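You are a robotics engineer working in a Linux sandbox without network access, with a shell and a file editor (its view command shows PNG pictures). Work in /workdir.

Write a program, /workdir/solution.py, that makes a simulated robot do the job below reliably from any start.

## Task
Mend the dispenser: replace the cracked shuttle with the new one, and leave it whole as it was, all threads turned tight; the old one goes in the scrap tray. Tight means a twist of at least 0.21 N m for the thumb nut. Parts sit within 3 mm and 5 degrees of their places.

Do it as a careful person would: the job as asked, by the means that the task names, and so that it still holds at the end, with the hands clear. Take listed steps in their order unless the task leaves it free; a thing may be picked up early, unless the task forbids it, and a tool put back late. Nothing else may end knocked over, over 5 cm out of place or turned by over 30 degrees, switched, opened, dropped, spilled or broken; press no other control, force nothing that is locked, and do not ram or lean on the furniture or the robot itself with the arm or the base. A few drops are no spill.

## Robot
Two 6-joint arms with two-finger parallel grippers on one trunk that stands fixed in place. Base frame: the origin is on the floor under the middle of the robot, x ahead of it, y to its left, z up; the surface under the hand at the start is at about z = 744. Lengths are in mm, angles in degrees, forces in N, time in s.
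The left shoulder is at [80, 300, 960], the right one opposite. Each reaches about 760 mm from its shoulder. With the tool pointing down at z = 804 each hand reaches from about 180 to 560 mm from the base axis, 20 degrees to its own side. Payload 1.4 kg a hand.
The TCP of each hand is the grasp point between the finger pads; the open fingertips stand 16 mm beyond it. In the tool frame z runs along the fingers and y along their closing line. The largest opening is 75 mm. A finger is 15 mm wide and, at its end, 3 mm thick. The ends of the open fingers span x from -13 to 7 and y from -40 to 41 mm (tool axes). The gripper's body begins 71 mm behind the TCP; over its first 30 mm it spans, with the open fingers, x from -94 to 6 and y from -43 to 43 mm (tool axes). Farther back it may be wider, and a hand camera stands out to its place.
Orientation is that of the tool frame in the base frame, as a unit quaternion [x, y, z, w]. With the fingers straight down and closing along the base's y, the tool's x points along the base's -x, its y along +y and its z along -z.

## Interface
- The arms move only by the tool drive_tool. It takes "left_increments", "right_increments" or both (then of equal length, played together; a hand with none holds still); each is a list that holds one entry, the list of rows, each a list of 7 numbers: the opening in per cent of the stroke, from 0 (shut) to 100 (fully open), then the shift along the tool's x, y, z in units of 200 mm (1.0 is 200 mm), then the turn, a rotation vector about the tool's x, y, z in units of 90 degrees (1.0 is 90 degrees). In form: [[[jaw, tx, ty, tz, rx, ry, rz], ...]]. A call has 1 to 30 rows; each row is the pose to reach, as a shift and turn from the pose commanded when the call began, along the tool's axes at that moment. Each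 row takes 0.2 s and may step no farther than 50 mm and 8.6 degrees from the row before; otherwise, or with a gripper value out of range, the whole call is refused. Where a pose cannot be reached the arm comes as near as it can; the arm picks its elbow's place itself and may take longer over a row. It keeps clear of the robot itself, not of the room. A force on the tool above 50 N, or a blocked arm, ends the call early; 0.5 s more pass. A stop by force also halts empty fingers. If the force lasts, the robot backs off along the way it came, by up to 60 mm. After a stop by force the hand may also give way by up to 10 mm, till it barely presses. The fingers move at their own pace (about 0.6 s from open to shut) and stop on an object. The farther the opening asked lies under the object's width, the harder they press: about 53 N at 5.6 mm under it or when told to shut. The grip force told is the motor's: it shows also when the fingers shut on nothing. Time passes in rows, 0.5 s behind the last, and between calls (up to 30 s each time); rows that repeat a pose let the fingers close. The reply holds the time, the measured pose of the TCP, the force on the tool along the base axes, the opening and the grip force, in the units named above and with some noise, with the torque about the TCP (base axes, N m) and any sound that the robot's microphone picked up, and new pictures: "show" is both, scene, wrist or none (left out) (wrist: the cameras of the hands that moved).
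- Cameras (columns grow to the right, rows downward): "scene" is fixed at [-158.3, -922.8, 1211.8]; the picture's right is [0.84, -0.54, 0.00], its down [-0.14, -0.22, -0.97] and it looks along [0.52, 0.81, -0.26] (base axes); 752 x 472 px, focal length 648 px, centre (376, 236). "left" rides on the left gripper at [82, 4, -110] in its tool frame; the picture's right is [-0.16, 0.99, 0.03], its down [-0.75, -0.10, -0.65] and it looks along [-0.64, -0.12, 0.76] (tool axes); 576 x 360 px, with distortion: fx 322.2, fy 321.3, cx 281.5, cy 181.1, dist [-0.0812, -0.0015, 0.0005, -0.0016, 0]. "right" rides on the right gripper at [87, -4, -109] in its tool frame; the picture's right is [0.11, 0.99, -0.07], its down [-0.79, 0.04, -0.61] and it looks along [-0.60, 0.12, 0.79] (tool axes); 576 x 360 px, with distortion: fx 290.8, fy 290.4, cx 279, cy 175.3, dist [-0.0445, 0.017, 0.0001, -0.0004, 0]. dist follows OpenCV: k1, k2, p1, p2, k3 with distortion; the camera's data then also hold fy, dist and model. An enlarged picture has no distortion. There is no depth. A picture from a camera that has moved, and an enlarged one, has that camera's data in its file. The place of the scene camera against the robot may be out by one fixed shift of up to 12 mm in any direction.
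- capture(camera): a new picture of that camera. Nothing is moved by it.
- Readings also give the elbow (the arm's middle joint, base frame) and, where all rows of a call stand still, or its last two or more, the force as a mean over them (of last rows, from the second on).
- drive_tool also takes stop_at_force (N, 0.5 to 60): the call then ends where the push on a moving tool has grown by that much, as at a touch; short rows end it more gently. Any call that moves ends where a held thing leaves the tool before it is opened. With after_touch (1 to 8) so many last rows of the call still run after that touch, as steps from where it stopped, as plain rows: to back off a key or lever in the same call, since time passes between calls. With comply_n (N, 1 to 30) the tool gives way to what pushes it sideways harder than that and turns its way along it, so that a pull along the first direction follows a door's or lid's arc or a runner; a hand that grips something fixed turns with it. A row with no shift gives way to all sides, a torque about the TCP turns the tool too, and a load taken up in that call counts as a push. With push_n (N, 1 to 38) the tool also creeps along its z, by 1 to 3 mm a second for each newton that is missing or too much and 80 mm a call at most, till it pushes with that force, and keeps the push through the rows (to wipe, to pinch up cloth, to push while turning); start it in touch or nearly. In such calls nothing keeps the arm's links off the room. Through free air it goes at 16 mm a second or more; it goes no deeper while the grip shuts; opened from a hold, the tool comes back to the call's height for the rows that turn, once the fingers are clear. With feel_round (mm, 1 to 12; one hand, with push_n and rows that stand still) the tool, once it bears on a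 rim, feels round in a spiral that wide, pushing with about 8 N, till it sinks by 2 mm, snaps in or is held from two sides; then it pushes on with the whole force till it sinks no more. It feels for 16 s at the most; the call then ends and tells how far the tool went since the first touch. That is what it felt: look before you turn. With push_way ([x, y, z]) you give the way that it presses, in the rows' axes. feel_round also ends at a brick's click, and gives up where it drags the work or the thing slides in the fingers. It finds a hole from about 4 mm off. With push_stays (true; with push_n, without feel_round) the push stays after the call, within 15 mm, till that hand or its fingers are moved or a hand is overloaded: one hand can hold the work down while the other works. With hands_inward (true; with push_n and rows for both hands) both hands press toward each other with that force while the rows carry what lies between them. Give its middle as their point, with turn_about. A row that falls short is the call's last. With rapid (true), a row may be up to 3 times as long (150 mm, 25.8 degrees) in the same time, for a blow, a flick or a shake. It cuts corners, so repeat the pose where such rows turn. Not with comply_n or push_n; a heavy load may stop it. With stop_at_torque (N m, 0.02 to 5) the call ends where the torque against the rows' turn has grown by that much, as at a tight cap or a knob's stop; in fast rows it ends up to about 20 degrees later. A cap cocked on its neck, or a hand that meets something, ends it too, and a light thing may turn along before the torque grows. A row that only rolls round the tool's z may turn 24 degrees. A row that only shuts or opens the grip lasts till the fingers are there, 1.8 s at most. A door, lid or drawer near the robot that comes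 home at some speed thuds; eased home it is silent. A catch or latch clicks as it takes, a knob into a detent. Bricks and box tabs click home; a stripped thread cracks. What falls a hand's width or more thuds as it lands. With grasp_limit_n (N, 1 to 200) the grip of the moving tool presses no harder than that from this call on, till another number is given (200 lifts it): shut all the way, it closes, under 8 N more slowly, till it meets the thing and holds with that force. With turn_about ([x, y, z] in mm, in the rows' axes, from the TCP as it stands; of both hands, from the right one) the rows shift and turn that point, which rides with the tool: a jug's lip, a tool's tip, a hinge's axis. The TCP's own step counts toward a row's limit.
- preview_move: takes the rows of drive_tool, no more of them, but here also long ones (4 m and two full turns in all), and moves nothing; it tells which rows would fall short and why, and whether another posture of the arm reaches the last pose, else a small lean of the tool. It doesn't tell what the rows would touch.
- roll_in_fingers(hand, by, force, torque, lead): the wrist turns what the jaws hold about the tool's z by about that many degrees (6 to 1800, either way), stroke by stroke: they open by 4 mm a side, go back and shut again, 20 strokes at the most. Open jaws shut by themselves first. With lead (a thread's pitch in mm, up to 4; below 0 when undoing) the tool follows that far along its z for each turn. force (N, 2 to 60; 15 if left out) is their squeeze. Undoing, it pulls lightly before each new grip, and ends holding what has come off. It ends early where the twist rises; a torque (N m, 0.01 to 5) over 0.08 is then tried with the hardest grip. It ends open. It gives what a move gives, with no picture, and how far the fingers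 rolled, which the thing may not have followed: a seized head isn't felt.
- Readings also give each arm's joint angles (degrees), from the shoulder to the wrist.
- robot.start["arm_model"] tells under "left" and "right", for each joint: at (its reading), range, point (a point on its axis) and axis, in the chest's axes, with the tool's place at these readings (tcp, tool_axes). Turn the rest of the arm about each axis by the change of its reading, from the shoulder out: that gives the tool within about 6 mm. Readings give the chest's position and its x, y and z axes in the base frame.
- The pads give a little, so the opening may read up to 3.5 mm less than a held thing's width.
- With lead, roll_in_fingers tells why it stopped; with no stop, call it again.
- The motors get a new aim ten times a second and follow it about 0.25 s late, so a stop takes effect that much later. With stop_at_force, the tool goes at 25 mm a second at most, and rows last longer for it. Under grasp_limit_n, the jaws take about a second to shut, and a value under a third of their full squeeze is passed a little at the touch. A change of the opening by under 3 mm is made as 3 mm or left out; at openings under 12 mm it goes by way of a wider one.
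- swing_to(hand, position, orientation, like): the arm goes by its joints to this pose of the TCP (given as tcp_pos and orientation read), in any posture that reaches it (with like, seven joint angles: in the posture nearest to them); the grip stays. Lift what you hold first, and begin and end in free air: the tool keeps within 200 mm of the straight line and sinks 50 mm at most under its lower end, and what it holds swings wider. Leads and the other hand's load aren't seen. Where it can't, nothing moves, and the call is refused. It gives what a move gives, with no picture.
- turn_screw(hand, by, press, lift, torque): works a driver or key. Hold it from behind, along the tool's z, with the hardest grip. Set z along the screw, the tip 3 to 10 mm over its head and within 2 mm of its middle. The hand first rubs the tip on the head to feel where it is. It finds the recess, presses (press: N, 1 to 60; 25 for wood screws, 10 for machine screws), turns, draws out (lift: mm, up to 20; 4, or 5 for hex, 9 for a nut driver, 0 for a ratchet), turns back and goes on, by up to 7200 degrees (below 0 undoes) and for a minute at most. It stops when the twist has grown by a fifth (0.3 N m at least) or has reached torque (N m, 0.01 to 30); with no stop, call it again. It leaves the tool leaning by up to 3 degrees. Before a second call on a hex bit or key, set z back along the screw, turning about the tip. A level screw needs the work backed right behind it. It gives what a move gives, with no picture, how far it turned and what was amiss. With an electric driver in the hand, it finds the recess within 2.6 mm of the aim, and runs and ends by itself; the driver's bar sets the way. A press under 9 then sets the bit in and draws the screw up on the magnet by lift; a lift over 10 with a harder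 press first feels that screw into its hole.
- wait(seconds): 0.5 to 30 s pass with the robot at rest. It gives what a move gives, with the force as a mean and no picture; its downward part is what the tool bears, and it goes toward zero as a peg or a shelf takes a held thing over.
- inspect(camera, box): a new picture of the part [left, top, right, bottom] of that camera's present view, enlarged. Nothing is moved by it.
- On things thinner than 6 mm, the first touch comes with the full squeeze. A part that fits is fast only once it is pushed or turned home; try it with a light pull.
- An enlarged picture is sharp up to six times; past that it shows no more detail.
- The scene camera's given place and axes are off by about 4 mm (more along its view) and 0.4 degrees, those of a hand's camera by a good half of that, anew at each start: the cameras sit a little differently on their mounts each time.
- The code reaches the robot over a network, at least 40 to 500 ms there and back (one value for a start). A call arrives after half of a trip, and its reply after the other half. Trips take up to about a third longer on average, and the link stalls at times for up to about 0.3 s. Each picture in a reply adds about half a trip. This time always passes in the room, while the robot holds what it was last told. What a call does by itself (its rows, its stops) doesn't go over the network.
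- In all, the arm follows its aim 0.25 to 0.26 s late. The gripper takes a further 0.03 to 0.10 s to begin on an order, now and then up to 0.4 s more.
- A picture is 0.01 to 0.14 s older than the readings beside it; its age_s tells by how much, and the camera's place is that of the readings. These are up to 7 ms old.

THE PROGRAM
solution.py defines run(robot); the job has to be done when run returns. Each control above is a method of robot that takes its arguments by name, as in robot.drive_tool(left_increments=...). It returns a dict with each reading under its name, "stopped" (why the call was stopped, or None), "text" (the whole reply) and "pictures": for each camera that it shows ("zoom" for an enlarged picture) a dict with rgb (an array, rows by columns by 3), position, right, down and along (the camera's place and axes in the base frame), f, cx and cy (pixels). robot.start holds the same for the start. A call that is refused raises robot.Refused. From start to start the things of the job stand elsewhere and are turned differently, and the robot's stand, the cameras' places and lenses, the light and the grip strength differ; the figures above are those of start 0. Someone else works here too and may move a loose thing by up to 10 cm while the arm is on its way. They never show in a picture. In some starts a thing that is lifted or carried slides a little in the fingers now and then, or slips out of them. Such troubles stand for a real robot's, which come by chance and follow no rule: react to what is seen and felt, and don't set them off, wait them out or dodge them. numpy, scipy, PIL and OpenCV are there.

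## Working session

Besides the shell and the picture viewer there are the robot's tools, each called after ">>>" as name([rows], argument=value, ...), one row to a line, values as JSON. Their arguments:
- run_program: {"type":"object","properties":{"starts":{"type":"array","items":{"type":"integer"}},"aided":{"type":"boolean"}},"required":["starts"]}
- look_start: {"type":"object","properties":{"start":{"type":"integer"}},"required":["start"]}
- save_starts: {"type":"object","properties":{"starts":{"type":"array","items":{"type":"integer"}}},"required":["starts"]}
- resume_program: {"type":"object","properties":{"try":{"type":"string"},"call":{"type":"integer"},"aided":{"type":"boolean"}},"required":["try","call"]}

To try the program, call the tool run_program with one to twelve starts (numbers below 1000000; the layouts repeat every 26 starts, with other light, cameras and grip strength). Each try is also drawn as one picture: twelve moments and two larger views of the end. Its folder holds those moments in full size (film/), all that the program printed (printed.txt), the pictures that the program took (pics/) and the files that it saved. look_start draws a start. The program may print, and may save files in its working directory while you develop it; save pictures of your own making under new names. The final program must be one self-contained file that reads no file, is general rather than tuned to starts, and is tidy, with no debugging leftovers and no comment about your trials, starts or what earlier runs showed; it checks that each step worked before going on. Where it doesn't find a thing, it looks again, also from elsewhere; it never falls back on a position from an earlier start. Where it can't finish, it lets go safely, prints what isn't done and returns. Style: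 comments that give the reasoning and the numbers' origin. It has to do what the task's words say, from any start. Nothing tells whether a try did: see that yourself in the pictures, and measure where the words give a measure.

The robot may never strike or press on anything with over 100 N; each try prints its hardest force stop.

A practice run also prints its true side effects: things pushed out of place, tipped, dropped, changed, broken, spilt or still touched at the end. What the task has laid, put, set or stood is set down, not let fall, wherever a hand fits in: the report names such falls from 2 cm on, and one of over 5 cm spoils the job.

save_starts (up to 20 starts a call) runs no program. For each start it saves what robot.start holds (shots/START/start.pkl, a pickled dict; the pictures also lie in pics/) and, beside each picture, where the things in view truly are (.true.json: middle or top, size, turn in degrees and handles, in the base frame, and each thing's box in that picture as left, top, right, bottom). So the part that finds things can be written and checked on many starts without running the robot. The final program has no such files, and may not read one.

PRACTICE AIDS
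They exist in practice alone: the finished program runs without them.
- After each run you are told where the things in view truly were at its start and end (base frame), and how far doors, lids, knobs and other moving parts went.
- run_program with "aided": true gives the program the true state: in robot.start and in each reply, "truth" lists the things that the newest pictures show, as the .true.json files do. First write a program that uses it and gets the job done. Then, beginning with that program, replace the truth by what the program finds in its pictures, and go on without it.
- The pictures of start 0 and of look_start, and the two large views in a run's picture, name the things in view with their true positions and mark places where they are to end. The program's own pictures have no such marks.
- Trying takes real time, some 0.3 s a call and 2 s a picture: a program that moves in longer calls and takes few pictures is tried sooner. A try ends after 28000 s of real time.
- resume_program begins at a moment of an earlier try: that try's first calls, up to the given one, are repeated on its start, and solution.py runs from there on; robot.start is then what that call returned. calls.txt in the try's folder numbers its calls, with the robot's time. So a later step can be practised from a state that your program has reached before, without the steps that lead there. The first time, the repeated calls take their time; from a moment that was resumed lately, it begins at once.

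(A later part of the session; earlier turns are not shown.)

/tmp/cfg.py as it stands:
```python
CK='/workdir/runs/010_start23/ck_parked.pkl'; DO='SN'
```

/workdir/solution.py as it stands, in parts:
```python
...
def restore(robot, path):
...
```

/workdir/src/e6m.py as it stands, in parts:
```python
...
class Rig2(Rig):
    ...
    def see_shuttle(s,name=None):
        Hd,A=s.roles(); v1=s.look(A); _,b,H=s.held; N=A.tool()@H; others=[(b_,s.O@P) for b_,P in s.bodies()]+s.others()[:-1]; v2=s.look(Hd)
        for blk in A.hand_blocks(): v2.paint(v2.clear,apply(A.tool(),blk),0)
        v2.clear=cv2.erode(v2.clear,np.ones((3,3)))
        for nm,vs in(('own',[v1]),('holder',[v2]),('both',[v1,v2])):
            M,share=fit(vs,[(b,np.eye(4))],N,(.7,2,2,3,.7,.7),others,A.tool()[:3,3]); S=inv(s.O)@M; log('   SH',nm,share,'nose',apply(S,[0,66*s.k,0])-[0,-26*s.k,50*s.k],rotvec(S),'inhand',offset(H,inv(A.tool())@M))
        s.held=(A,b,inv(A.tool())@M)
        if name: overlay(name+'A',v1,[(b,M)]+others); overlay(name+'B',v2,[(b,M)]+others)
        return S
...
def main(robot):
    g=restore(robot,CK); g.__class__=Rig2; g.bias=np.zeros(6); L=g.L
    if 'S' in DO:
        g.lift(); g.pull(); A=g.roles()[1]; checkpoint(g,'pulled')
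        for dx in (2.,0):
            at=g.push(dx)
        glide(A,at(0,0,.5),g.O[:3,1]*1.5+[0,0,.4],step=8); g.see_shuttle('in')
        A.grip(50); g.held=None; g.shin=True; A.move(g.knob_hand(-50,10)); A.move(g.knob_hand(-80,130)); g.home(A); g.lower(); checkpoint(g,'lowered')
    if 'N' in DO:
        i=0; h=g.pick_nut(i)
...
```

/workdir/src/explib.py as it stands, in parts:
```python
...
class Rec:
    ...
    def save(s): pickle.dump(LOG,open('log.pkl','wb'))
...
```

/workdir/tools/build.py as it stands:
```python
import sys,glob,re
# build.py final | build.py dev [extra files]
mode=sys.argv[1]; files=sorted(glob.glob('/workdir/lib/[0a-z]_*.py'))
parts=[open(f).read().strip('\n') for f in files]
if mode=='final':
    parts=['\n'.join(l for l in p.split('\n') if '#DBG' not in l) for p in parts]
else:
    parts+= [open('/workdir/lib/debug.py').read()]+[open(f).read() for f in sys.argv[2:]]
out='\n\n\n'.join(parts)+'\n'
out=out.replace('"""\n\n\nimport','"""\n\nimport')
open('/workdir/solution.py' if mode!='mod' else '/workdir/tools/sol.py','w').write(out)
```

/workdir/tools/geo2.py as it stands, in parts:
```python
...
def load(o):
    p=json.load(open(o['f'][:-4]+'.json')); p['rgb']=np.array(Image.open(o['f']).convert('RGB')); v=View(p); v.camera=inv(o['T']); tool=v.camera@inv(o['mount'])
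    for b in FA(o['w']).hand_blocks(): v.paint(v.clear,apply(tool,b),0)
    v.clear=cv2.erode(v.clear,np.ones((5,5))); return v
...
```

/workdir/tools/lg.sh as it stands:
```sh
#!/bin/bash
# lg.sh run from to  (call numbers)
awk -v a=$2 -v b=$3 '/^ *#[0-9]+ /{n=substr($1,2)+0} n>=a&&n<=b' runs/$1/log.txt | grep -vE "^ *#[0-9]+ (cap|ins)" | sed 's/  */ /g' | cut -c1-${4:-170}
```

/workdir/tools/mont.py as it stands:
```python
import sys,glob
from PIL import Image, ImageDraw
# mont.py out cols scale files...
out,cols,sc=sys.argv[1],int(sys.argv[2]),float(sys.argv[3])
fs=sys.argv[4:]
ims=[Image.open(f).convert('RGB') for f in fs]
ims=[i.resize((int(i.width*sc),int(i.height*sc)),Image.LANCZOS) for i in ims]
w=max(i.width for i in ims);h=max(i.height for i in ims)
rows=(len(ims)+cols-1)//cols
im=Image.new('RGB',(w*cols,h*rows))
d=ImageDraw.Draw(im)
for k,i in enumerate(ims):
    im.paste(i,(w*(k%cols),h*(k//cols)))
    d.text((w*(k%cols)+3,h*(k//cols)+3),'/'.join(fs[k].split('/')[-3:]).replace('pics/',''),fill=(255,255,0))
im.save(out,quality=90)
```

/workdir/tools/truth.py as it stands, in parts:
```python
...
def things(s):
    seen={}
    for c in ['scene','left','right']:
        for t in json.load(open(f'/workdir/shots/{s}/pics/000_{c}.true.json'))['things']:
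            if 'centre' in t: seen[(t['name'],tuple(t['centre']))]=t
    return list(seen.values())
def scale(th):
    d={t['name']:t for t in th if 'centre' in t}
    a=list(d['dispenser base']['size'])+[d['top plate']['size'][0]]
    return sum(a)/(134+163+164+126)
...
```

View /tmp/m.jpg

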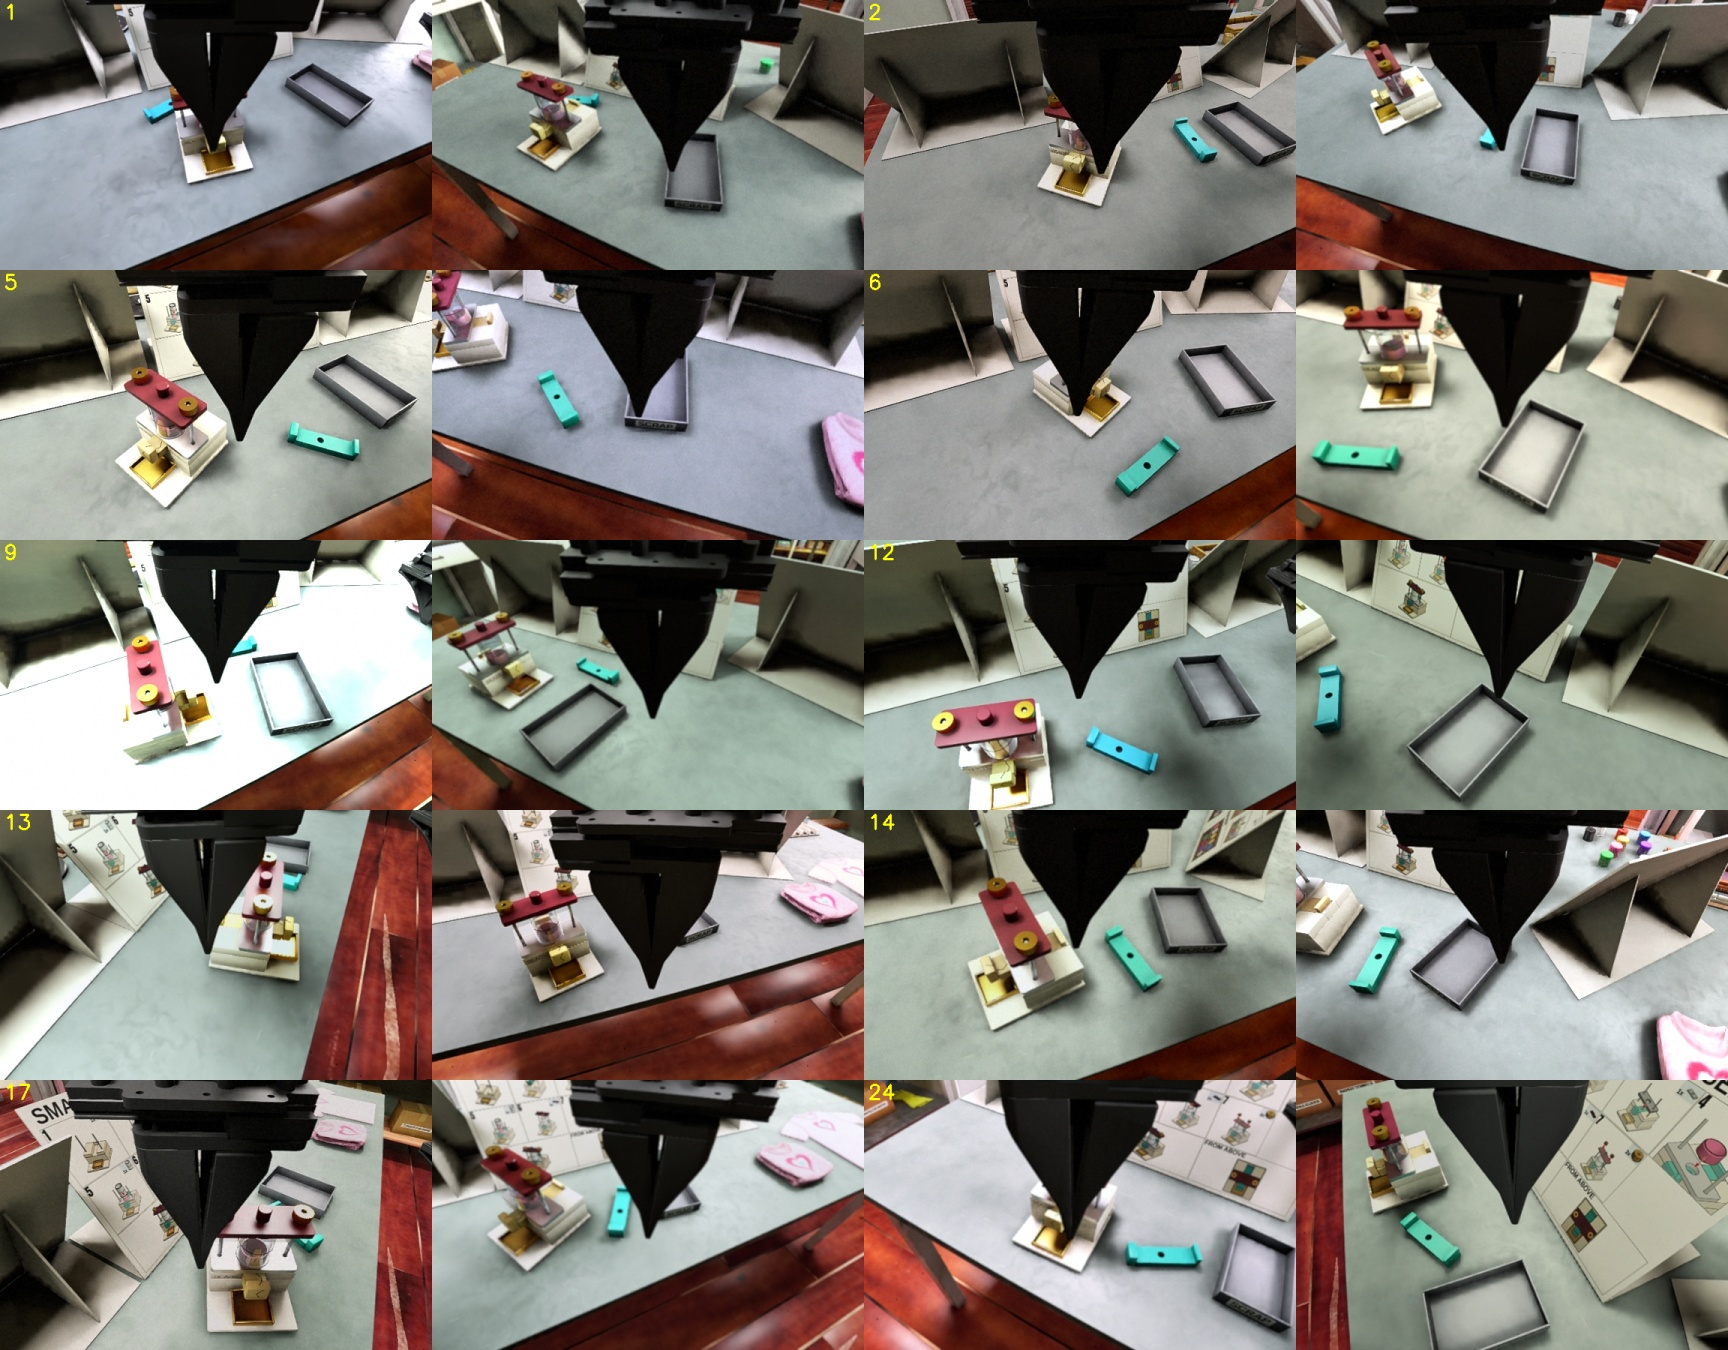

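```bash
cd /workdir && for s in 13 17 24 12; do head -8 runs/012_start$s/log.txt | cut -c1-220; done; python3 - <<'E'
import pickle,glob,numpy as np
np.set_printoptions(precision=2,suppress=True,linewidth=200)
for s in (13,17,24,12):
    o=pickle.load(open(f'/workdir/runs/012_start{s}/out.pkl','rb'))
    for v in o['views']: print(s,v[0],v[3][:3].ravel(),v[1]['camera'][:3,2])
for s in range(26):
    st=pickle.load(open(f'/workdir/shots/{s}/start.pkl','rb'))
    print(s,st['left_tcp_pos'],st['right_tcp_pos'],np.round(st['pictures']['scene']['position']))
E
```

```text
    #1 drive L 3r t1.3 p[381.8,300.3,987.3] F[-2.4,0.2,-2.6] M[-0.01,-0.06,0.0] w75.0 g0.1 
    #2 drive L 4r t2.9 p[322.9,203.5,1029.4] F[-4.3,1.4,-2.4] M[0.02,-0.01,0.01] w0.0 g41.9 
    #3 cap left
    real 2.27
    #4 drive R 3r t4.6 p[383.0,-299.1,985.5] F[-4.4,-0.6,-4.2] M[0.03,-0.06,0.05] w75.0 g0.1 
    #5 drive R 4r t6.2 p[320.2,-200.9,1027.1] F[0.3,-0.9,-1.3] M[0.03,-0.07,0.1] w0.0 g41.0 
    #6 cap right
    real 4.55
    #1 drive L 3r t1.2 p[290.3,300.5,986.4] F[-2.3,1.0,-2.5] M[0.0,-0.05,0.0] w75.1 g0.1 
    #2 drive L 3r t2.5 p[319.0,200.1,1029.0] F[-5.6,2.4,-4.2] M[-0.04,-0.04,-0.03] w0.0 g43.4 
    #3 cap left
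    real 2.17
    #4 drive R 3r t4.2 p[381.4,-303.9,986.6] F[-0.6,0.6,-2.5] M[0.0,-0.07,-0.04] w75.1 g0.0 
    #5 drive R 4r t5.6 p[321.9,-200.1,1029.4] F[6.0,1.5,3.8] M[-0.03,-0.01,0.04] w0.0 g40.7 
    #6 cap right
    real 4.43
    #1 drive L 1r t0.9 p[281.6,156.3,1028.8] F[3.1,-0.9,2.5] M[0.01,0.07,-0.07] w74.9 g0.0 
    #2 drive L 3r t2.2 p[316.4,200.4,1032.8] F[-4.4,0.0,-3.4] M[0.0,0.03,0.04] w0.0 g45.7 
    #3 cap left
    real 2.0
    #4 drive R 3r t4.0 p[383.6,-302.0,985.5] F[1.3,0.1,-2.2] M[0.0,-0.06,-0.04] w74.9 g0.1 
    #5 drive R 4r t5.5 p[320.5,-201.3,1029.9] F[3.4,-0.1,0.2] M[0.03,-0.01,0.07] w0.0 g45.8 
    #6 cap right
    real 4.44
    #1 drive L 1r t0.8 p[207.3,330.8,1024.1] F[1.0,0.0,1.6] M[-0.03,0.01,0.01] w75.1 g0.1 
    #2 drive L 5r t2.4 p[324.4,201.8,1027.5] F[-6.2,2.8,-4.0] M[-0.06,-0.01,0.03] w0.0 g38.4 
    #3 cap left
    real 2.08
    #4 drive R 3r t3.7 p[381.6,-302.1,985.6] F[-4.2,0.6,-3.4] M[-0.02,-0.09,0.04] w75.1 g0.0 
    #5 drive R 4r t5.1 p[321.8,-200.2,1028.2] F[-3.3,-2.0,-2.8] M[0.01,-0.04,0.05] w0.0 g45.0 
    #6 cap right
    real 4.12
13 left [  -0.97    0.25    0.05  322.9     0.25    0.97   -0.02  203.5    -0.05   -0.     -1.   1029.4 ] [ 0.59 -0.23 -0.78]
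13 right [  -0.96   -0.26    0.04  320.2    -0.26    0.97    0.01 -200.9    -0.04    0.     -1.   1027.1 ] [ 0.63  0.28 -0.72]
17 left [  -0.96    0.26    0.05  319.      0.26    0.97   -0.01  200.1    -0.05   -0.     -1.   1029.  ] [ 0.66 -0.25 -0.71]
17 right [  -0.96   -0.26    0.05  321.9    -0.26    0.97    0.02 -200.1    -0.05    0.01   -1.   1029.4 ] [ 0.62  0.25 -0.74]
24 left [  -0.97    0.26    0.04  316.4     0.26    0.97   -0.01  200.4    -0.04   -0.     -1.   1032.8 ] [ 0.6  -0.26 -0.75]
24 right [  -0.97   -0.26    0.05  320.5    -0.26    0.97    0.01 -201.3    -0.05   -0.     -1.   1029.9 ] [ 0.54  0.23 -0.81]
12 left [  -0.96    0.26    0.05  324.4     0.26    0.97   -0.02  201.8    -0.05   -0.     -1.   1027.5 ] [ 0.61 -0.25 -0.75]
12 right [  -0.96   -0.26    0.04  321.8    -0.26    0.97    0.01 -200.2    -0.05    0.     -1.   1028.2 ] [ 0.62  0.16 -0.76]
0 [396.6, 299.2, 883.8] [392.6, -299.6, 884.0] [-158. -923. 1212.]
1 [319.3, 231.9, 1030.5] [395.8, -301.0, 883.4] [ 124. 1075. 1174.]
2 [392.0, 299.5, 890.4] [397.3, -301.3, 883.5] [-148. -842. 2104.]
3 [272.2, 194.2, 1031.8] [392.8, -300.8, 884.3] [ 324.  674. 1357.]
4 [396.5, 297.9, 883.5] [395.9, -302.4, 883.7] [ 173. -174. 1727.]
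5 [397.4, 300.4, 883.5] [398.1, -302.0, 883.8] [ 242. -471. 1528.]
6 [294.8, 161.1, 1028.4] [252.6, -105.5, 1028.2] [ 282. -717. 1329.]
7 [397.3, 297.5, 884.0] [397.0, -302.2, 883.6] [ 250. -173. 1684.]
8 [396.8, 302.0, 883.6] [395.6, -300.1, 883.7] [  39.  -13. 1492.]
9 [306.2, 299.4, 884.5] [392.4, -299.5, 884.3] [-196. 1243. 1751.]
10 [398.8, 297.6, 884.0] [395.9, -302.2, 883.7] [ 268.  -64. 1762.]
11 [395.1, 296.5, 887.5] [396.8, -301.3, 883.7] [  31.    8. 1482.]
12 [214.0, 331.1, 1024.5] [397.1, -302.5, 883.5] [ -44.  756. 1086.]
13 [397.3, 299.6, 883.8] [397.3, -299.5, 883.6] [-175.  103. 1440.]
14 [306.5, 298.5, 884.4] [306.6, -299.1, 884.7] [ 190. -129. 1704.]
15 [392.0, 301.0, 890.8] [396.0, -302.5, 883.5] [ 451. -506. 1584.]
16 [397.5, 302.4, 884.1] [396.1, -302.3, 883.6] [ 132.  280. 2016.]
17 [306.5, 300.6, 884.2] [397.2, -302.6, 883.4] [ 469. -576. 1560.]
18 [304.4, 250.4, 1032.7] [397.1, -299.5, 883.2] [  79. -517. 1880.]
19 [396.7, 297.9, 883.9] [397.0, -299.3, 883.6] [ 296. -115. 1736.]
20 [396.4, 300.3, 883.7] [396.3, -299.5, 883.6] [ -599. -1717.  1271.]
21 [306.6, 300.3, 885.2] [396.9, -299.2, 884.5] [ 152.  736. 1212.]
22 [394.7, 301.3, 886.2] [397.2, -302.3, 883.4] [ 273.   66. 1700.]
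23 [395.7, 299.1, 885.3] [396.9, -302.5, 883.7] [  33.   15. 1485.]
24 [295.8, 154.7, 1029.1] [397.3, -301.1, 884.1] [ 582.  535. 1528.]
25 [396.9, 298.8, 884.1] [396.7, -302.2, 883.7] [  26.   -8. 1477.]
```

```bash
cd /workdir && echo "CK='/workdir/runs/010_start23/ck_parked.pkl'; DO='N'" > /tmp/cfg.py && sed -i 's/g.__class__=Rig2; g.bias/g.__class__=Rig2; g.parts=Parts(g.k); g.bias/; s/Hd,A=s.roles();/Hd,A,_=s.roles();/' src/e6m.py && python3 tools/build.py dev src/e5.py src/e6m.py /tmp/cfg.py && python3 -c "
import solution as s, pickle
class R: start={}
g=s.restore(R,'/workdir/runs/010_start23/ck_parked.pkl'); print(g.__dict__.keys(), g.L.__dict__.keys())"; rm -f log.txt
```

```text
dict_keys(['link', 'L', 'R', 'O', 'k', 'parts', 'obs', 'nuts', 'stack', 'sh', 'up', 'shin', 'held', 'yaw']) dict_keys(['link', 'side', 'linkage', 'offsets', 'residue', 'commanded', 'opening', 'given_mount', 'mount'])
```

>>> resume_program(try="010_start23", call=178, aided=true)

```text
start 23: the program ran to its end; ended at 490 s after 166 calls; force stops 0; side effects: mend nut is still touched; picture: runs/013_start23/film.png
truly, at the start (base frame, mm): dispenser base middle [470.0, 229.0, 823.0], turned -90.0 degrees; shuttle middle [409.0, -14.0, 760.0], turned 108.0 degrees; guide plate middle [475.0, 229.0, 812.0], turned -90.0 degrees; pink hopper cone middle [475.0, 229.0, 821.0], turned -90.0 degrees; hopper tube middle [475.0, 229.0, 849.0], turned -90.0 degrees; top plate middle [475.0, 229.0, 891.0], turned -90.0 degrees; thumb nut middle [475.0, 276.0, 896.0], turned -90.0 degrees; thumb nut middle [476.0, 182.0, 896.0], turned -90.0 degrees; cracked shuttle middle [478.0, 229.0, 807.0], turned -90.0 degrees; scrap tray top [460.0, -132.0, 750.0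], turned -97.0 degrees; scrap tray middle [460.0, -132.0, 760.0], turned -97.0 degrees; folded pink t-shirt middle [424.0, -621.0, 776.0], turned -90.0 degrees; folded pink t-shirt middle [428.0, -628.0, 756.0], turned -93.0 degrees; spinner leaflet middle [772.0, 394.0, 884.0], turned 89.0 degrees; kit leaflet middle [746.0, -544.0, 884.0], turned 75.0 degrees; dispenser leaflet middle [759.0, -46.0, 884.0], turned -91.0 degrees
truly, at the end (base frame, mm): dispenser base middle [469.0, 229.0, 823.0], turned -90.0 degrees; shuttle middle [409.0, -14.0, 760.0], turned 108.0 degrees; guide plate middle [475.0, 229.0, 812.0], turned -90.0 degrees; pink hopper cone middle [475.0, 229.0, 821.0], turned -90.0 degrees; hopper tube middle [475.0, 229.0, 849.0], turned -89.0 degrees; top plate middle [474.0, 230.0, 894.0], turned -89.0 degrees; thumb nut middle [474.0, 276.0, 894.0], turned 161.0 degrees; thumb nut middle [474.0, 209.0, 902.0], turned -127.0 degrees; cracked shuttle middle [478.0, 229.0, 807.0], turned -90.0 degrees; scrap tray top [460.0, -132.0, 750.0], turned -97.0 degrees; spinner leaflet middle [772.0, 394.0, 884.0], turned 89.0 degrees; folded pink t-shirt middle [424.0, -621.0, 776.0], turned -90.0 degrees; folded pink t-shirt middle [428.0, -628.0, 756.0], turned -93.0 degrees; scrap tray middle [460.0, -132.0, 760.0], turned -97.0 degrees; dispenser leaflet middle [759.0, -46.0, 884.0], turned -91.0 degrees
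```

```bash
cd /workdir; ls runs/013_start23 | head -40; tools/lg.sh 013_start23 0 400 175 | grep -vE "look left|1r t" | head -150
```

```text
calls.txt
ck_nuton.pkl
film
film.png
log.txt
o0191_hover.jpg
o0194_down.jpg
o0201_hover.jpg
o0204_down.jpg
o0211_hover.jpg
o0214_down.jpg
o0221_hover.jpg
o0224_down.jpg
pics
printed.txt
rec.pkl
solution.py
 #179 drive L 30r t275.1 p[417.0,373.5,976.2] F[-5.7,-1.2,-3.4] M[0.08,-0.01,0.06] w42.2 g0.1 
 #180 drive L 16r t278.9 p[476.1,260.4,956.1] F[6.2,1.8,1.8] M[0.06,0.05,0.0] w42.2 g0.1 
 nut 0 [19.03 0.35 0.24] [-0.04 -0.29 -0. ] 0.85
 #183 drive L 8r rapid=True t281.3 p[476.3,257.4,909.2] F[-0.2,-0.6,-0.1] M[0.02,-0.03,0.03] w42.2 g0.0 
 glide err [ 0.87 -0.39 0.9 -0.21 0.03 0.14] dq [-0.04 -0.18 0.46 -0.25 -0.21 0.13]
 #185 drive L 2r t283.7 p[474.2,258.3,931.1] F[-2.4,0.3,-2.7] M[0.0,-0.05,0.01] w22.0 g55.8 
 #186 drive L 9r rapid=True t286.1 p[476.2,274.3,925.4] F[-2.1,-0.9,-1.0] M[-0.03,0.01,-0.02] w22.0 g56.0 
 glide err [ 0.14 -0.07 0.62 -0.05 0.1 0.14] dq [-0.01 -0.22 0.2 -0.22 0.03 0.14]
 NUT rel rod (fwd,left,up) [3.44 0.7 5.68] tilt [-0.69 0.16 57.3 ] 0.9 rod [-0.08 -0.05 -0. ] 0.63 inhand [ 6.12 0.09 20.2 ]
 #189 drive L 6r rapid=True t288.1 p[476.1,275.4,921.8] F[-4.8,-0.6,-1.4] M[0.01,-0.02,-0.05] w22.0 g55.9 
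 glide err [ 0.74 -0.34 0.11 -0.08 0. -0.09] dq [ 0.02 -0.33 0.24 -0.15 -0. -0.08]
 NUT rel rod (fwd,left,up) [1.69 0.84 2.41] tilt [-0.97 0.1 57.29] 0.89 rod [-0.17 -0.07 -0. ] 0.91 inhand [ 6.15 0.09 20.17]
 #192 drive L 11r rapid=True t291.2 p[476.3,275.2,919.6] F[-4.0,0.0,1.0] M[0.05,0.01,0.0] w22.0 g56.6 
 glide err [ 0.84 0.22 6.21 -0.08 -0.95 0.19] dq [-0.06 1.22 0.1 0.14 -0.25 0.16]
 NUT rel rod (fwd,left,up) [2. 1.35 0.3 ] tilt [-0.98 -0.6 57.29] 0.89 rod [-0.14 -0.04 -0. ] 0.97 inhand [ 6.16 0.09 20.14]
 PUT (2, 0) 0.3
 #196 drive L 7r rapid=True t294.4 p[476.5,276.6,923.5] F[2.9,1.1,0.2] M[0.0,0.01,-0.02] w22.0 g56.2 
 glide err [ 0.48 -0.5 -0.81 -0.13 0.01 -0.04] dq [ 0.02 -0.27 -0.05 0.11 -0.05 -0.02]
 NUT rel rod (fwd,left,up) [1.39 1.18 4.07] tilt [-1.03 0.21 57.29] 0.89 rod [-0.13 -0.06 -0. ] 0.81 inhand [ 6.11 0.1 20.22]
 #199 drive L 6r rapid=True t296.4 p[476.6,277.9,921.6] F[-0.3,0.1,-0.9] M[0.01,0.0,-0.03] w22.0 g56.2 
 glide err [ 0.22 -0.03 0.16 0.09 -0.17 0.05] dq [ 0.04 0.02 -0.27 0.26 0.17 0.1 ]
 NUT rel rod (fwd,left,up) [-0.13 1.82 1.95] tilt [-0.72 -0.01 57.3 ] 0.89 rod [-0.32 -0.01 -0. ] 0.88 inhand [ 6.17 0.11 20.13]
 #202 drive L 11r rapid=True t299.5 p[476.6,276.4,919.6] F[3.5,0.5,5.5] M[0.01,-0.01,0.01] w22.0 g55.8 
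 glide err [ 0.49 -1.33 5.96 -0.1 -0.42 0.1 ] dq [ 0.14 0.77 0.76 -0.54 -0.26 0.29]
 NUT rel rod (fwd,left,up) [0.7 1.7 0.4] tilt [-0.94 -0.24 57.29] 0.89 rod [-0.16 -0.04 -0. ] 0.94 inhand [ 6.16 0.09 20.14]
 PUT (0, 1.2) 0.4
 #206 drive L 7r rapid=True t302.5 p[476.1,275.4,924.8] F[-3.5,-0.2,-1.2] M[-0.01,-0.02,-0.01] w22.0 g56.4 
 glide err [ 1.18 -1.43 0.57 -0.1 0.02 0.06] dq [ 0.16 -0.38 0.42 -0.16 -0.02 0.25]
 NUT rel rod (fwd,left,up) [2.05 0.79 5.27] tilt [-0.97 0.2 57.29] 0.89 rod [-0.15 -0.09 -0. ] 0.71 inhand [ 6.11 0.09 20.21]
 #209 drive L 6r rapid=True t304.6 p[475.5,275.9,921.2] F[-2.3,-0.3,-1.4] M[0.02,-0.05,-0.02] w22.0 g55.8 
 glide err [ 0.43 -1.4 -0.36 -0.06 0.24 -0.18] dq [ 0.17 -0.5 0.42 -0.36 0.02 -0.01]
 NUT rel rod (fwd,left,up) [1.74 0.09 1.61] tilt [-0.84 0.31 57.29] 0.89 rod [-0.13 -0.09 -0. ] 0.93 inhand [ 6.19 0.1 20.08]
 #212 drive L 11r rapid=True t307.6 p[476.3,276.0,919.7] F[0.0,-0.3,3.0] M[0.05,0.03,0.02] w22.0 g56.0 
 glide err [ 1.08 -1.6 6.14 -0.26 -0.4 -0.03] dq [ 0.12 0.57 1.09 -0.77 -0.43 0.12]
 NUT rel rod (fwd,left,up) [2.44 0.9 0.21] tilt [-1.12 -0.2 57.29] 0.91 rod [-0.51 -0.03 -0. ] 0.88 inhand [ 6.16 0.1 20.13]
 PUT (0, 0) 0.21
 #216 drive L 7r rapid=True t310.7 p[475.6,275.9,923.3] F[0.7,0.5,-1.2] M[-0.01,-0.01,-0.03] w22.0 g55.7 
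 glide err [ 0.32 -1.5 -1.25 0.02 -0.06 -0.15] dq [ 0.22 -0.16 -0.31 0.36 0.1 0.07]
 NUT rel rod (fwd,left,up) [1.65 0.3 3.77] tilt [-0.81 0.23 57.29] 0.89 rod [-0.14 -0.1 -0. ] 0.8 inhand [ 6.14 0.09 20.16]
 #219 drive L 6r rapid=True t312.8 p[475.1,275.2,921.3] F[-2.2,0.0,-1.3] M[0.0,-0.02,0.02] w22.0 g56.2 
 glide err [-0.11 -1.5 -0.24 -0.22 0.09 -0. ] dq [ 0.12 -0.17 -0.09 0.03 -0.14 0.13]
 NUT rel rod (fwd,left,up) [2.04 0.07 1.82] tilt [-0.89 0.07 57.29] 0.9 rod [-0.67 -0.05 -0. ] 0.87 inhand [ 6.24 0.13 20.09]
 #222 drive L 11r rapid=True t315.8 p[474.6,277.5,913.6] F[-0.2,-0.1,1.5] M[0.02,-0.02,0.0] w22.0 g55.5 
 glide err [-0.3 1.13 0.1 0.59 0.15 0.01] dq [ 0.08 0.23 0.36 -0.24 0.42 0.08]
 NUT rel rod (fwd,left,up) [-0.2 -0.13 -5.71] tilt [-0.36 0.14 57.3 ] 0.91 rod [ 0.04 -0.14 0. ] 0.77 inhand [ 6.24 0.09 20.11]
 PUT (0.8, 0) -5.71
 CHECKPOINT nuton call 224 real 61.2
 #225 drive L 1r rapid=True t316.9 p[474.4,278.1,913.8] F[2.6,0.1,3.4] M[0.09,0.28,-0.05] w22.0 g55.3 
 #227 drive L 8r rapid=True t320.4 p[471.9,271.2,913.3] F[-4.8,1.4,-1.4] M[-0.06,-0.03,-0.05] w41.9 g0.1 
 nut 0 [ 0.09 -0.16 4.7 ] [-0.06 -0.32 -0. ] 0.84
 #232 drive L 8r rapid=True t324.6 p[474.1,279.4,913.1] F[2.3,-1.5,-0.9] M[0.06,0.32,0.08] w22.0 g55.5 
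 #234 drive L 8r rapid=True t327.7 p[471.5,272.2,913.9] F[-6.7,2.4,-2.1] M[-0.03,-0.01,-0.04] w41.9 g0.0 
 nut 0 [ 0.05 -0.2 4.26] [-0.12 -0.34 0. ] 0.83
 #239 drive L 8r rapid=True t331.8 p[474.6,279.7,911.9] F[-8.2,-2.1,-0.6] M[0.12,-0.23,0.08] w22.0 g55.8 
 #241 drive L 8r rapid=True t335.8 p[472.8,271.6,913.2] F[-8.2,2.5,-1.7] M[-0.05,-0.03,-0.03] w41.9 g0.0 
 #243 drive L 8r rapid=True t338.9 p[474.3,279.5,912.3] F[-8.4,-1.4,-0.1] M[0.07,-0.23,0.08] w22.0 g56.2 
 #245 drive L 8r rapid=True t342.9 p[472.5,271.7,912.8] F[1.1,0.9,-0.5] M[-0.14,-0.02,-0.05] w42.2 g0.1 
 #247 drive L 8r rapid=True t346.0 p[474.1,279.8,911.5] F[-3.8,-0.6,-0.2] M[-0.01,0.35,0.09] w22.0 g55.9 
 #249 drive L 8r rapid=True t349.1 p[472.3,271.9,911.4] F[-6.2,0.4,-0.8] M[-0.05,0.01,-0.05] w41.9 g0.0 
 #251 drive L 8r rapid=True t352.2 p[474.3,280.2,910.5] F[-7.3,-1.7,0.1] M[0.11,0.03,0.09] w22.3 g56.2 
 #253 drive L 8r rapid=True t356.2 p[472.4,272.8,911.9] F[-9.1,2.1,-3.0] M[0.04,-0.02,-0.05] w42.2 g0.0 
 nut 0 [ 0.12 -0.4 2.66] [-0.15 -0.29 -0. ] 0.85
 #258 drive L 8r rapid=True t360.4 p[474.1,279.4,910.1] F[-0.8,-1.5,-0.9] M[-0.03,0.45,0.11] w22.0 g56.5 
 #260 drive L 8r rapid=True t363.5 p[473.6,273.3,910.2] F[-7.6,2.9,-1.4] M[-0.11,0.02,-0.02] w41.9 g0.1 
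 #262 drive L 8r rapid=True t366.6 p[474.6,278.4,909.3] F[-7.9,-0.7,0.2] M[-0.05,0.1,0.1] w22.3 g55.5 
 #264 drive L 8r rapid=True t370.6 p[473.6,273.0,911.1] F[-8.3,2.2,-2.5] M[-0.01,-0.03,-0.03] w42.2 g0.1 
 #266 drive L 8r rapid=True t373.9 p[474.4,280.3,910.3] F[-9.7,-1.1,0.1] M[0.13,-0.33,0.07] w22.0 g56.3 
 #268 drive L 8r rapid=True t377.8 p[471.6,272.7,909.9] F[-8.6,2.0,-2.3] M[-0.01,-0.06,0.0] w41.9 g0.1 
 nut 0 [-0.27 -1.6 0.43] [-0.01 -0.3 0. ] 0.85
 #273 drive L 30r stop_at_torque=0.15 t388.0 p[474.2,279.8,908.2] F[-3.4,-0.9,0.0] M[-0.06,0.26,0.07] w22.0 g56.3 
 #275 drive L 8r rapid=True t391.4 p[472.2,271.0,909.0] F[4.7,-0.3,0.8] M[-0.08,0.09,-0.05] w41.9 g0.1 
 nut 0 [ 0.08 -0.42 0.93] [-0.12 -0.29 -0. ] 0.82
 #280 drive L 8r rapid=True t396.0 p[474.2,281.2,908.2] F[-8.1,-0.8,0.4] M[0.14,-0.07,0.09] w22.0 g56.3 
 #282 drive L 8r rapid=True t400.0 p[472.1,271.9,909.7] F[-8.4,1.9,-2.1] M[-0.08,0.0,-0.07] w41.9 g0.1 
 nut 0 [ 0.02 -0.67 0.5 ] [-0.14 -0.3 0. ] 0.85
 #287 drive L 30r stop_at_torque=0.15 t410.5 p[474.2,279.6,907.6] F[4.8,0.8,1.6] M[0.01,-0.03,0.08] w22.0 g55.7 
 #289 drive L 8r rapid=True t414.1 p[471.7,271.6,908.8] F[2.0,-0.4,-0.7] M[-0.03,-0.07,-0.03] w41.9 g0.0 
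 nut 0 [-0.09 -0.54 0.05] [ 0.01 -0.22 0. ] 0.81
 #294 drive L 30r stop_at_torque=0.15 t423.4 p[474.3,278.8,907.6] F[2.4,0.9,0.5] M[-0.05,0.04,-0.01] w22.0 g56.2 
 #296 drive L 8r rapid=True t426.9 p[473.9,271.7,909.0] F[-8.0,2.8,-2.4] M[-0.1,-0.02,-0.05] w42.2 g0.0 
 nut 0 [ 0.38 0.06 -0.11] [-0.13 0.94 0. ] 0.77
 #301 drive L 30r stop_at_torque=0.15 t436.3 p[473.9,282.4,906.2] F[-4.2,-0.7,0.2] M[0.06,0.35,0.09] w22.0 g55.7 
 #303 drive L 8r rapid=True t439.4 p[472.3,272.2,908.1] F[-0.9,0.4,-0.7] M[-0.02,-0.03,-0.04] w41.9 g0.0 
 nut 0 [0.47 0.4 0.52] [-0.17 2.36 0. ] 0.81
 #308 drive L 30r stop_at_torque=0.15 t450.4 p[473.9,282.8,905.8] F[-3.4,-0.5,0.0] M[0.05,0.05,0.06] w22.3 g55.7 
 #310 drive L 8r rapid=True t453.6 p[472.5,272.0,908.2] F[-8.9,2.1,-2.2] M[-0.06,0.0,-0.07] w42.2 g0.1 
 nut 0 [0.46 0.21 0.93] [ 0.06 3.62 -0. ] 0.89
 #315 drive L 8r rapid=True t458.0 p[473.8,282.7,904.8] F[2.7,-0.7,-0.4] M[0.13,0.2,0.1] w22.0 g55.9 
 #317 drive L 8r rapid=True t461.1 p[470.7,272.9,908.0] F[-7.3,1.7,-2.6] M[-0.03,-0.03,-0.02] w42.2 g0.0 
 nut 0 [ 0.17 0.74 -0.52] [-0.69 0.67 0. ] 0.49
 #322 drive L 30r stop_at_torque=0.15 t469.7 p[473.7,282.3,904.7] F[-4.4,-0.8,-0.1] M[0.1,0.17,0.1] w22.3 g55.8 
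 time_s: 469.7
left_tcp_pos: [473.7, 282.3, 904.7]
left_orientation: [0.633, 0.731, -0.183, 0.177]
left_ft_force: [-4.4, -0.8, -0.1]
left_ft_torque: [0.1, 0.17, 0.1]
left_gripper_width: 22.3
left_grip_force: 55.8
left_joint angles: [-3.6, 33.8, 0.0, 77.8, 68.7, 60.6, -85.4]
left_elbow: [226.1, 310.1, 1179.1]
right_tcp_pos: [275.2, -379.6, 979.7]
right_orientation: [0.154, 0.969, -0.043, 0.189]
right_ft_force: [1.8, 0.3, 0.0]
right_ft_torque: [-0.02, -0.04, -0.03]
right_gripper_width: 75.0
right_grip_force: 0.2
right_joint angles: [-19.3, -20.7, 0.0, 121.8, 56.6, 91.0, -1.4]
right_elbow: [-8.9, -275.9, 1207.1]
left joints allow a turn about the tool's z of: [30.0, -210.0]
chest position: [0.2, -0.3, 960.0]
chest axes: [[1.0, 0.0, 0.0], [0.0, 1.0, 0.0], [0.0, 0.0, 1.0]]
head pan, tilt: [10.7, 54.7]
 #323 wait L seconds=1 t471.2 p[474.0,281.7,904.8] F[-3.68,-0.93,-0.04] M[0.09,0.05,0.07] w22.3 g56.0 
 time_s: 471.2
left_tcp_pos: [474.0, 281.7, 904.8]
left_orientation: [0.634, 0.731, -0.182, 0.175]
left_ft_force: [-3.8, -0.2, 1.1]
left_mean force: [-3.68, -0.93, -0.04]
left_ft_torque: [0.09, 0.05, 0.07]
left_gripper_width: 22.3
left_grip_force: 56.0
left_joint angles: [-3.5, 33.8, 0.0, 77.8, 68.7, 60.6, -85.4]
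left_elbow: [226.1, 310.1, 1179.1]
right_tcp_pos: [275.2, -379.6, 979.7]
right_orientation: [0.154, 0.969, -0.043, 0.189]
right_ft_force: [0.9, 0.1, 0.0]
right_mean force: [1.48, 0.57, 0.79]
right_ft_torque: [0.0, -0.01, -0.03]
right_gripper_width: 75.0
right_grip_force: 0.1
right_joint angles: [-19.3, -20.7, 0.0, 121.8, 56.6, 91.0, -1.4]
right_elbow: [-8.9, -275.9, 1207.1]
chest position: [0.2, -0.3, 960.0]
chest axes: [[1.0, 0.0, 0.0], [0.0, 1.0, 0.0], [0.0, 0.0, 1.0]]
head pan, tilt: [10.7, 54.7]
 heading -82.27 -83.32 76.68
 every row is in reach
 #324 swing L t472.0 p[474.0,282.1,904.9] F[1.3,-0.1,0.5] M[0.01,0.03,0.02] w22.3 g55.8 
 #325 drive L 3r t473.2 p[474.0,282.1,904.8] F[-0.17,-0.25,0.06] M[0.05,0.0,0.02] w22.3 g56.4 
 TW 0 turned -0.0 dq [ 0. -0. -0.02 0.02 -0. 0. ]
 #326 drive L 3r t474.4 p[473.9,282.1,904.9] F[-4.1,-1.1,-0.11] M[0.01,0.1,0.03] w22.3 g56.1 
 TW 1 turned -0.5 dq [ 0.01 0.09 -0.14 0.21 0.03 0.57]
 #327 drive L 3r t475.5 p[474.0,282.1,904.9] F[-4.48,-1.11,-0.03] M[0.0,0.14,0.1] w22.3 g55.7 
 TW 2 turned -1.41 dq [ 0.02 0.1 -0.14 0.26 0.07 0.7 ]
 #328 drive L 3r t476.7 p[474.0,282.5,905.1] F[-1.03,-0.22,0.39] M[0.05,0.16,0.06] w22.3 g56.5 
 TW 3 turned -2.23 dq [-0.03 0.13 -0.14 0.26 0.09 0.84]
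 #329 drive L 3r t477.8 p[474.1,282.2,905.1] F[-4.19,-1.15,-0.21] M[0.02,0.1,0.03] w22.3 g56.2 
 TW 4 turned -3.45 dq [ 0.03 0.12 -0.12 0.23 0.13 0.66]
 #330 drive L 3r t479.0 p[474.1,282.2,905.2] F[-5.33,-1.38,-0.19] M[0.04,0.06,0.05] w22.3 g56.5 
 TW 5 turned -4.28 dq [-0.03 0.14 -0.16 0.27 -0.01 0.79]
```

```bash
cd /workdir && grep TRUTH runs/013_start23/log.txt; grep TW runs/013_start23/log.txt | tail -3; ls runs/013_start23/pics | tail -50 | grep png | tr '\n' ' '; python3 tools/mont.py /tmp/m.jpg 3 1 $(ls runs/013_start23/pics/*zoom.png | tail -9); python3 -c "
from PIL import Image
Image.open('/tmp/m.jpg').rotate(180).save('/tmp/m.jpg')"
```

```text
    TRUTH [('dispenser base', [469.0, 229.0, 823.0], -90.0, 0), ('thumb nut', [474.0, 276.0, 894.0], -177.0, 0), ('thumb nut', [474.0, 209.0, 902.0], -127.0, 7)]
    TRUTH [('dispenser base', [469.0, 229.0, 823.0], -90.0, 0), ('thumb nut', [474.0, 276.0, 894.0], 175.0, 0), ('thumb nut', [474.0, 209.0, 902.0], -127.0, 7)]
    TW 20 turned -18.76 dq [-0.28  0.49 -0.62  0.56 -0.47  1.02]
    TW 24 turned -22.86 dq [-0.28  0.14 -0.03  0.08 -0.48  0.88]
    TW 28 turned -26.81 dq [-0.22  0.45 -0.38  0.41 -0.36  1.02]
265_zoom.png 272_left.png 273_zoom.png 292_left.png 293_zoom.png 308_left.png 309_zoom.png 316_left.png 317_zoom.png 323_left.png 324_zoom.png 331_left.png 332_zoom.png 338_left.png 339_zoom.png 346_left.png 347_zoom.png 353_left.png 354_zoom.png 361_left.png 362_zoom.png 376_left.png 377_scene.png 382_left.png 383_scene.png 
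```

View /tmp/m.jpg

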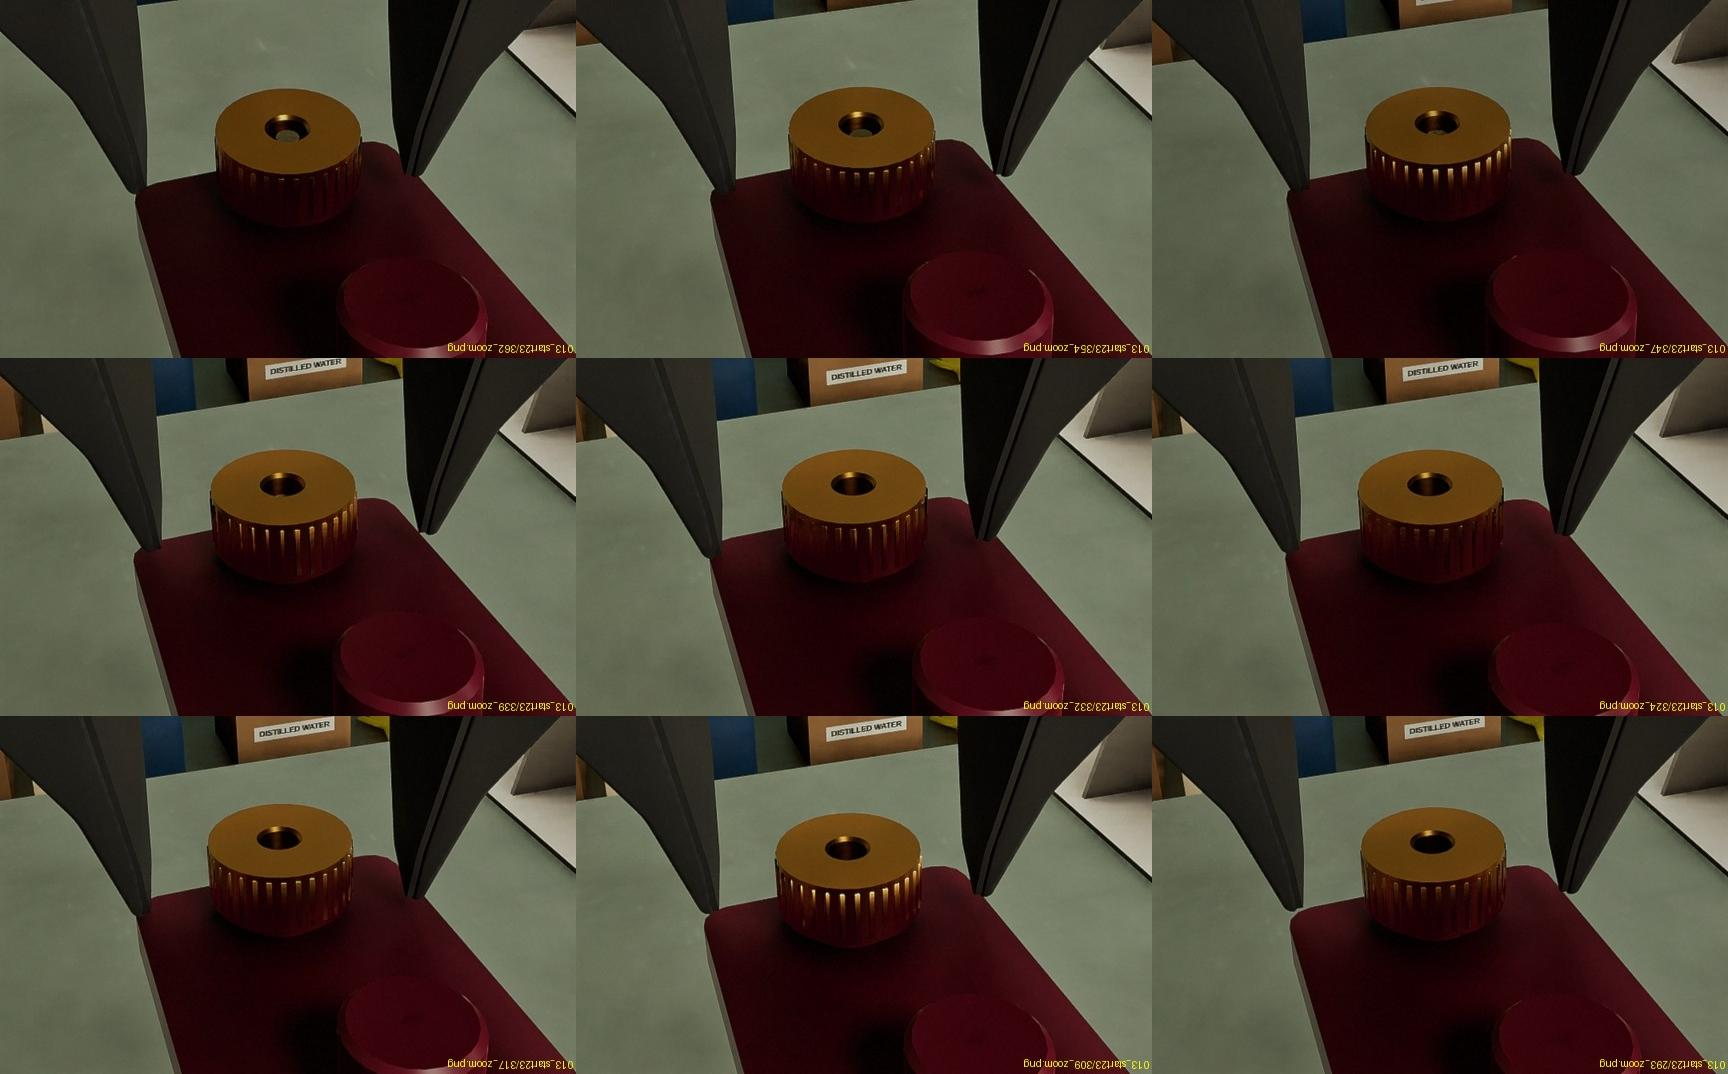

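```bash
cd /workdir && python3 - <<'E'
import sys,pickle,glob,re,collections,numpy as np
sys.path.insert(0,'tools'); from truth import *
np.set_printoptions(precision=3,suppress=True,linewidth=200)
r=[]
for s in range(26):
    th=things(s); k=scale(th); t=[t for t in th if 'tray' in t['name']]
    if t: r.append(np.r_[k,np.array(t[0]['size'])/[110,170,30]])
print(np.array(r).T)
print([t for t in things(13) if 'leaflet' in t['name'] or 'tray' in t['name']])
print(collections.Counter(t['name'] for s in range(26) for t in things(s)))
c=collections.Counter()
for f in glob.glob('runs/*/rec.pkl'):
    try: rec=pickle.load(open(f,'rb'))
    except Exception as e: continue
    for x in rec:
        try:
            for l in x[2]['text'].split('\n'):
                if not l.startswith(('left_','right_','chest','head','time')): c[re.sub(r'-?[\d.]+','#',l)[:150]+' || '+re.sub(r'-?[\d.]+','#',str(x[2].get('stopped')))]+=1
        except Exception: pass
for k,v in c.most_common(20): print(v,k)
rec=pickle.load(open('runs/013_start23/rec.pkl','rb'))
print(np.std([x[2]['right_tcp_pos'] for x in rec if 'right_tcp_pos' in x[2]][-60:],0), np.std([x[2]['right_ft_torque'] for x in rec if 'right_tcp_pos' in x[2]][-60:],0), [k for k in rec[2][2]])
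E
```

```text
[[1.036 0.951 0.927 1.    1.036 0.93  0.961 1.055 1.048 0.983 1.    1.049 0.944 1.012 1.02  0.951 1.007 1.07  0.932 0.963 0.976 1.037 0.976 0.939 0.976 0.993]
 [1.064 0.927 0.927 0.991 1.082 0.973 1.064 0.973 0.936 1.064 1.045 1.036 0.991 1.055 1.045 1.    0.991 1.027 0.982 1.018 0.927 1.036 1.082 0.955 0.982 0.936]
 [1.012 1.065 0.965 0.947 0.976 1.053 1.041 1.047 1.024 1.047 1.047 0.971 0.953 1.071 0.924 0.959 1.082 0.959 0.947 1.012 1.024 0.929 0.935 1.    0.959 1.018]
 [1.    0.967 1.    1.    0.933 1.033 0.967 0.933 0.967 0.933 1.033 1.    1.067 0.933 0.967 1.    1.    1.    1.067 0.967 1.    0.967 1.067 0.967 1.033 0.967]]
[{'name': 'spinner leaflet', 'centre': [532.0, 503.0, 888.0], 'size': [439.0, 201.0, 277.0], 'yaw': 130.0, 'tilt': 0, 'foot_top_z': [750.0, 1027.0]}, {'name': 'scrap tray', 'centre': [712.0, -135.0, 764.0], 'size': [116.0, 182.0, 28.0], 'yaw': -41.0, 'tilt': 0, 'foot_top_z': [750.0, 778.0], 'box': [301, 244, 353, 314]}, {'name': 'dispenser leaflet', 'centre': [812.0, 163.0, 888.0], 'size': [439.0, 201.0, 277.0], 'yaw': -50.0, 'tilt': 0, 'foot_top_z': [750.0, 1027.0], 'box': [411, 266, 595, 368]}]
Counter({'thumb nut': 52, 'folded pink t-shirt': 41, 'dispenser base': 26, 'shuttle': 26, 'guide plate': 26, 'pink hopper cone': 26, 'top plate': 26, 'cracked shuttle': 26, 'scrap tray': 26, 'hopper tube': 25, 'spinner leaflet': 14, 'dispenser leaflet': 12, 'kit leaflet': 11})
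851 left joints allow a turn about the tool's z of: [#, #] || None
413 right joints allow a turn about the tool's z of: [#, #] || None
316 taken || None
145 # times; it has an f, cx and cy of its own || None
1 left hand out of reach, approached as far as the arm can: row # (row #: joint # at its end (# is at the shoulder); short by # mm and # degrees) || None
[0.    0.013 0.048] [0.017 0.022 0.021] ['stopped', 'text', 'taken', 'truth']
```

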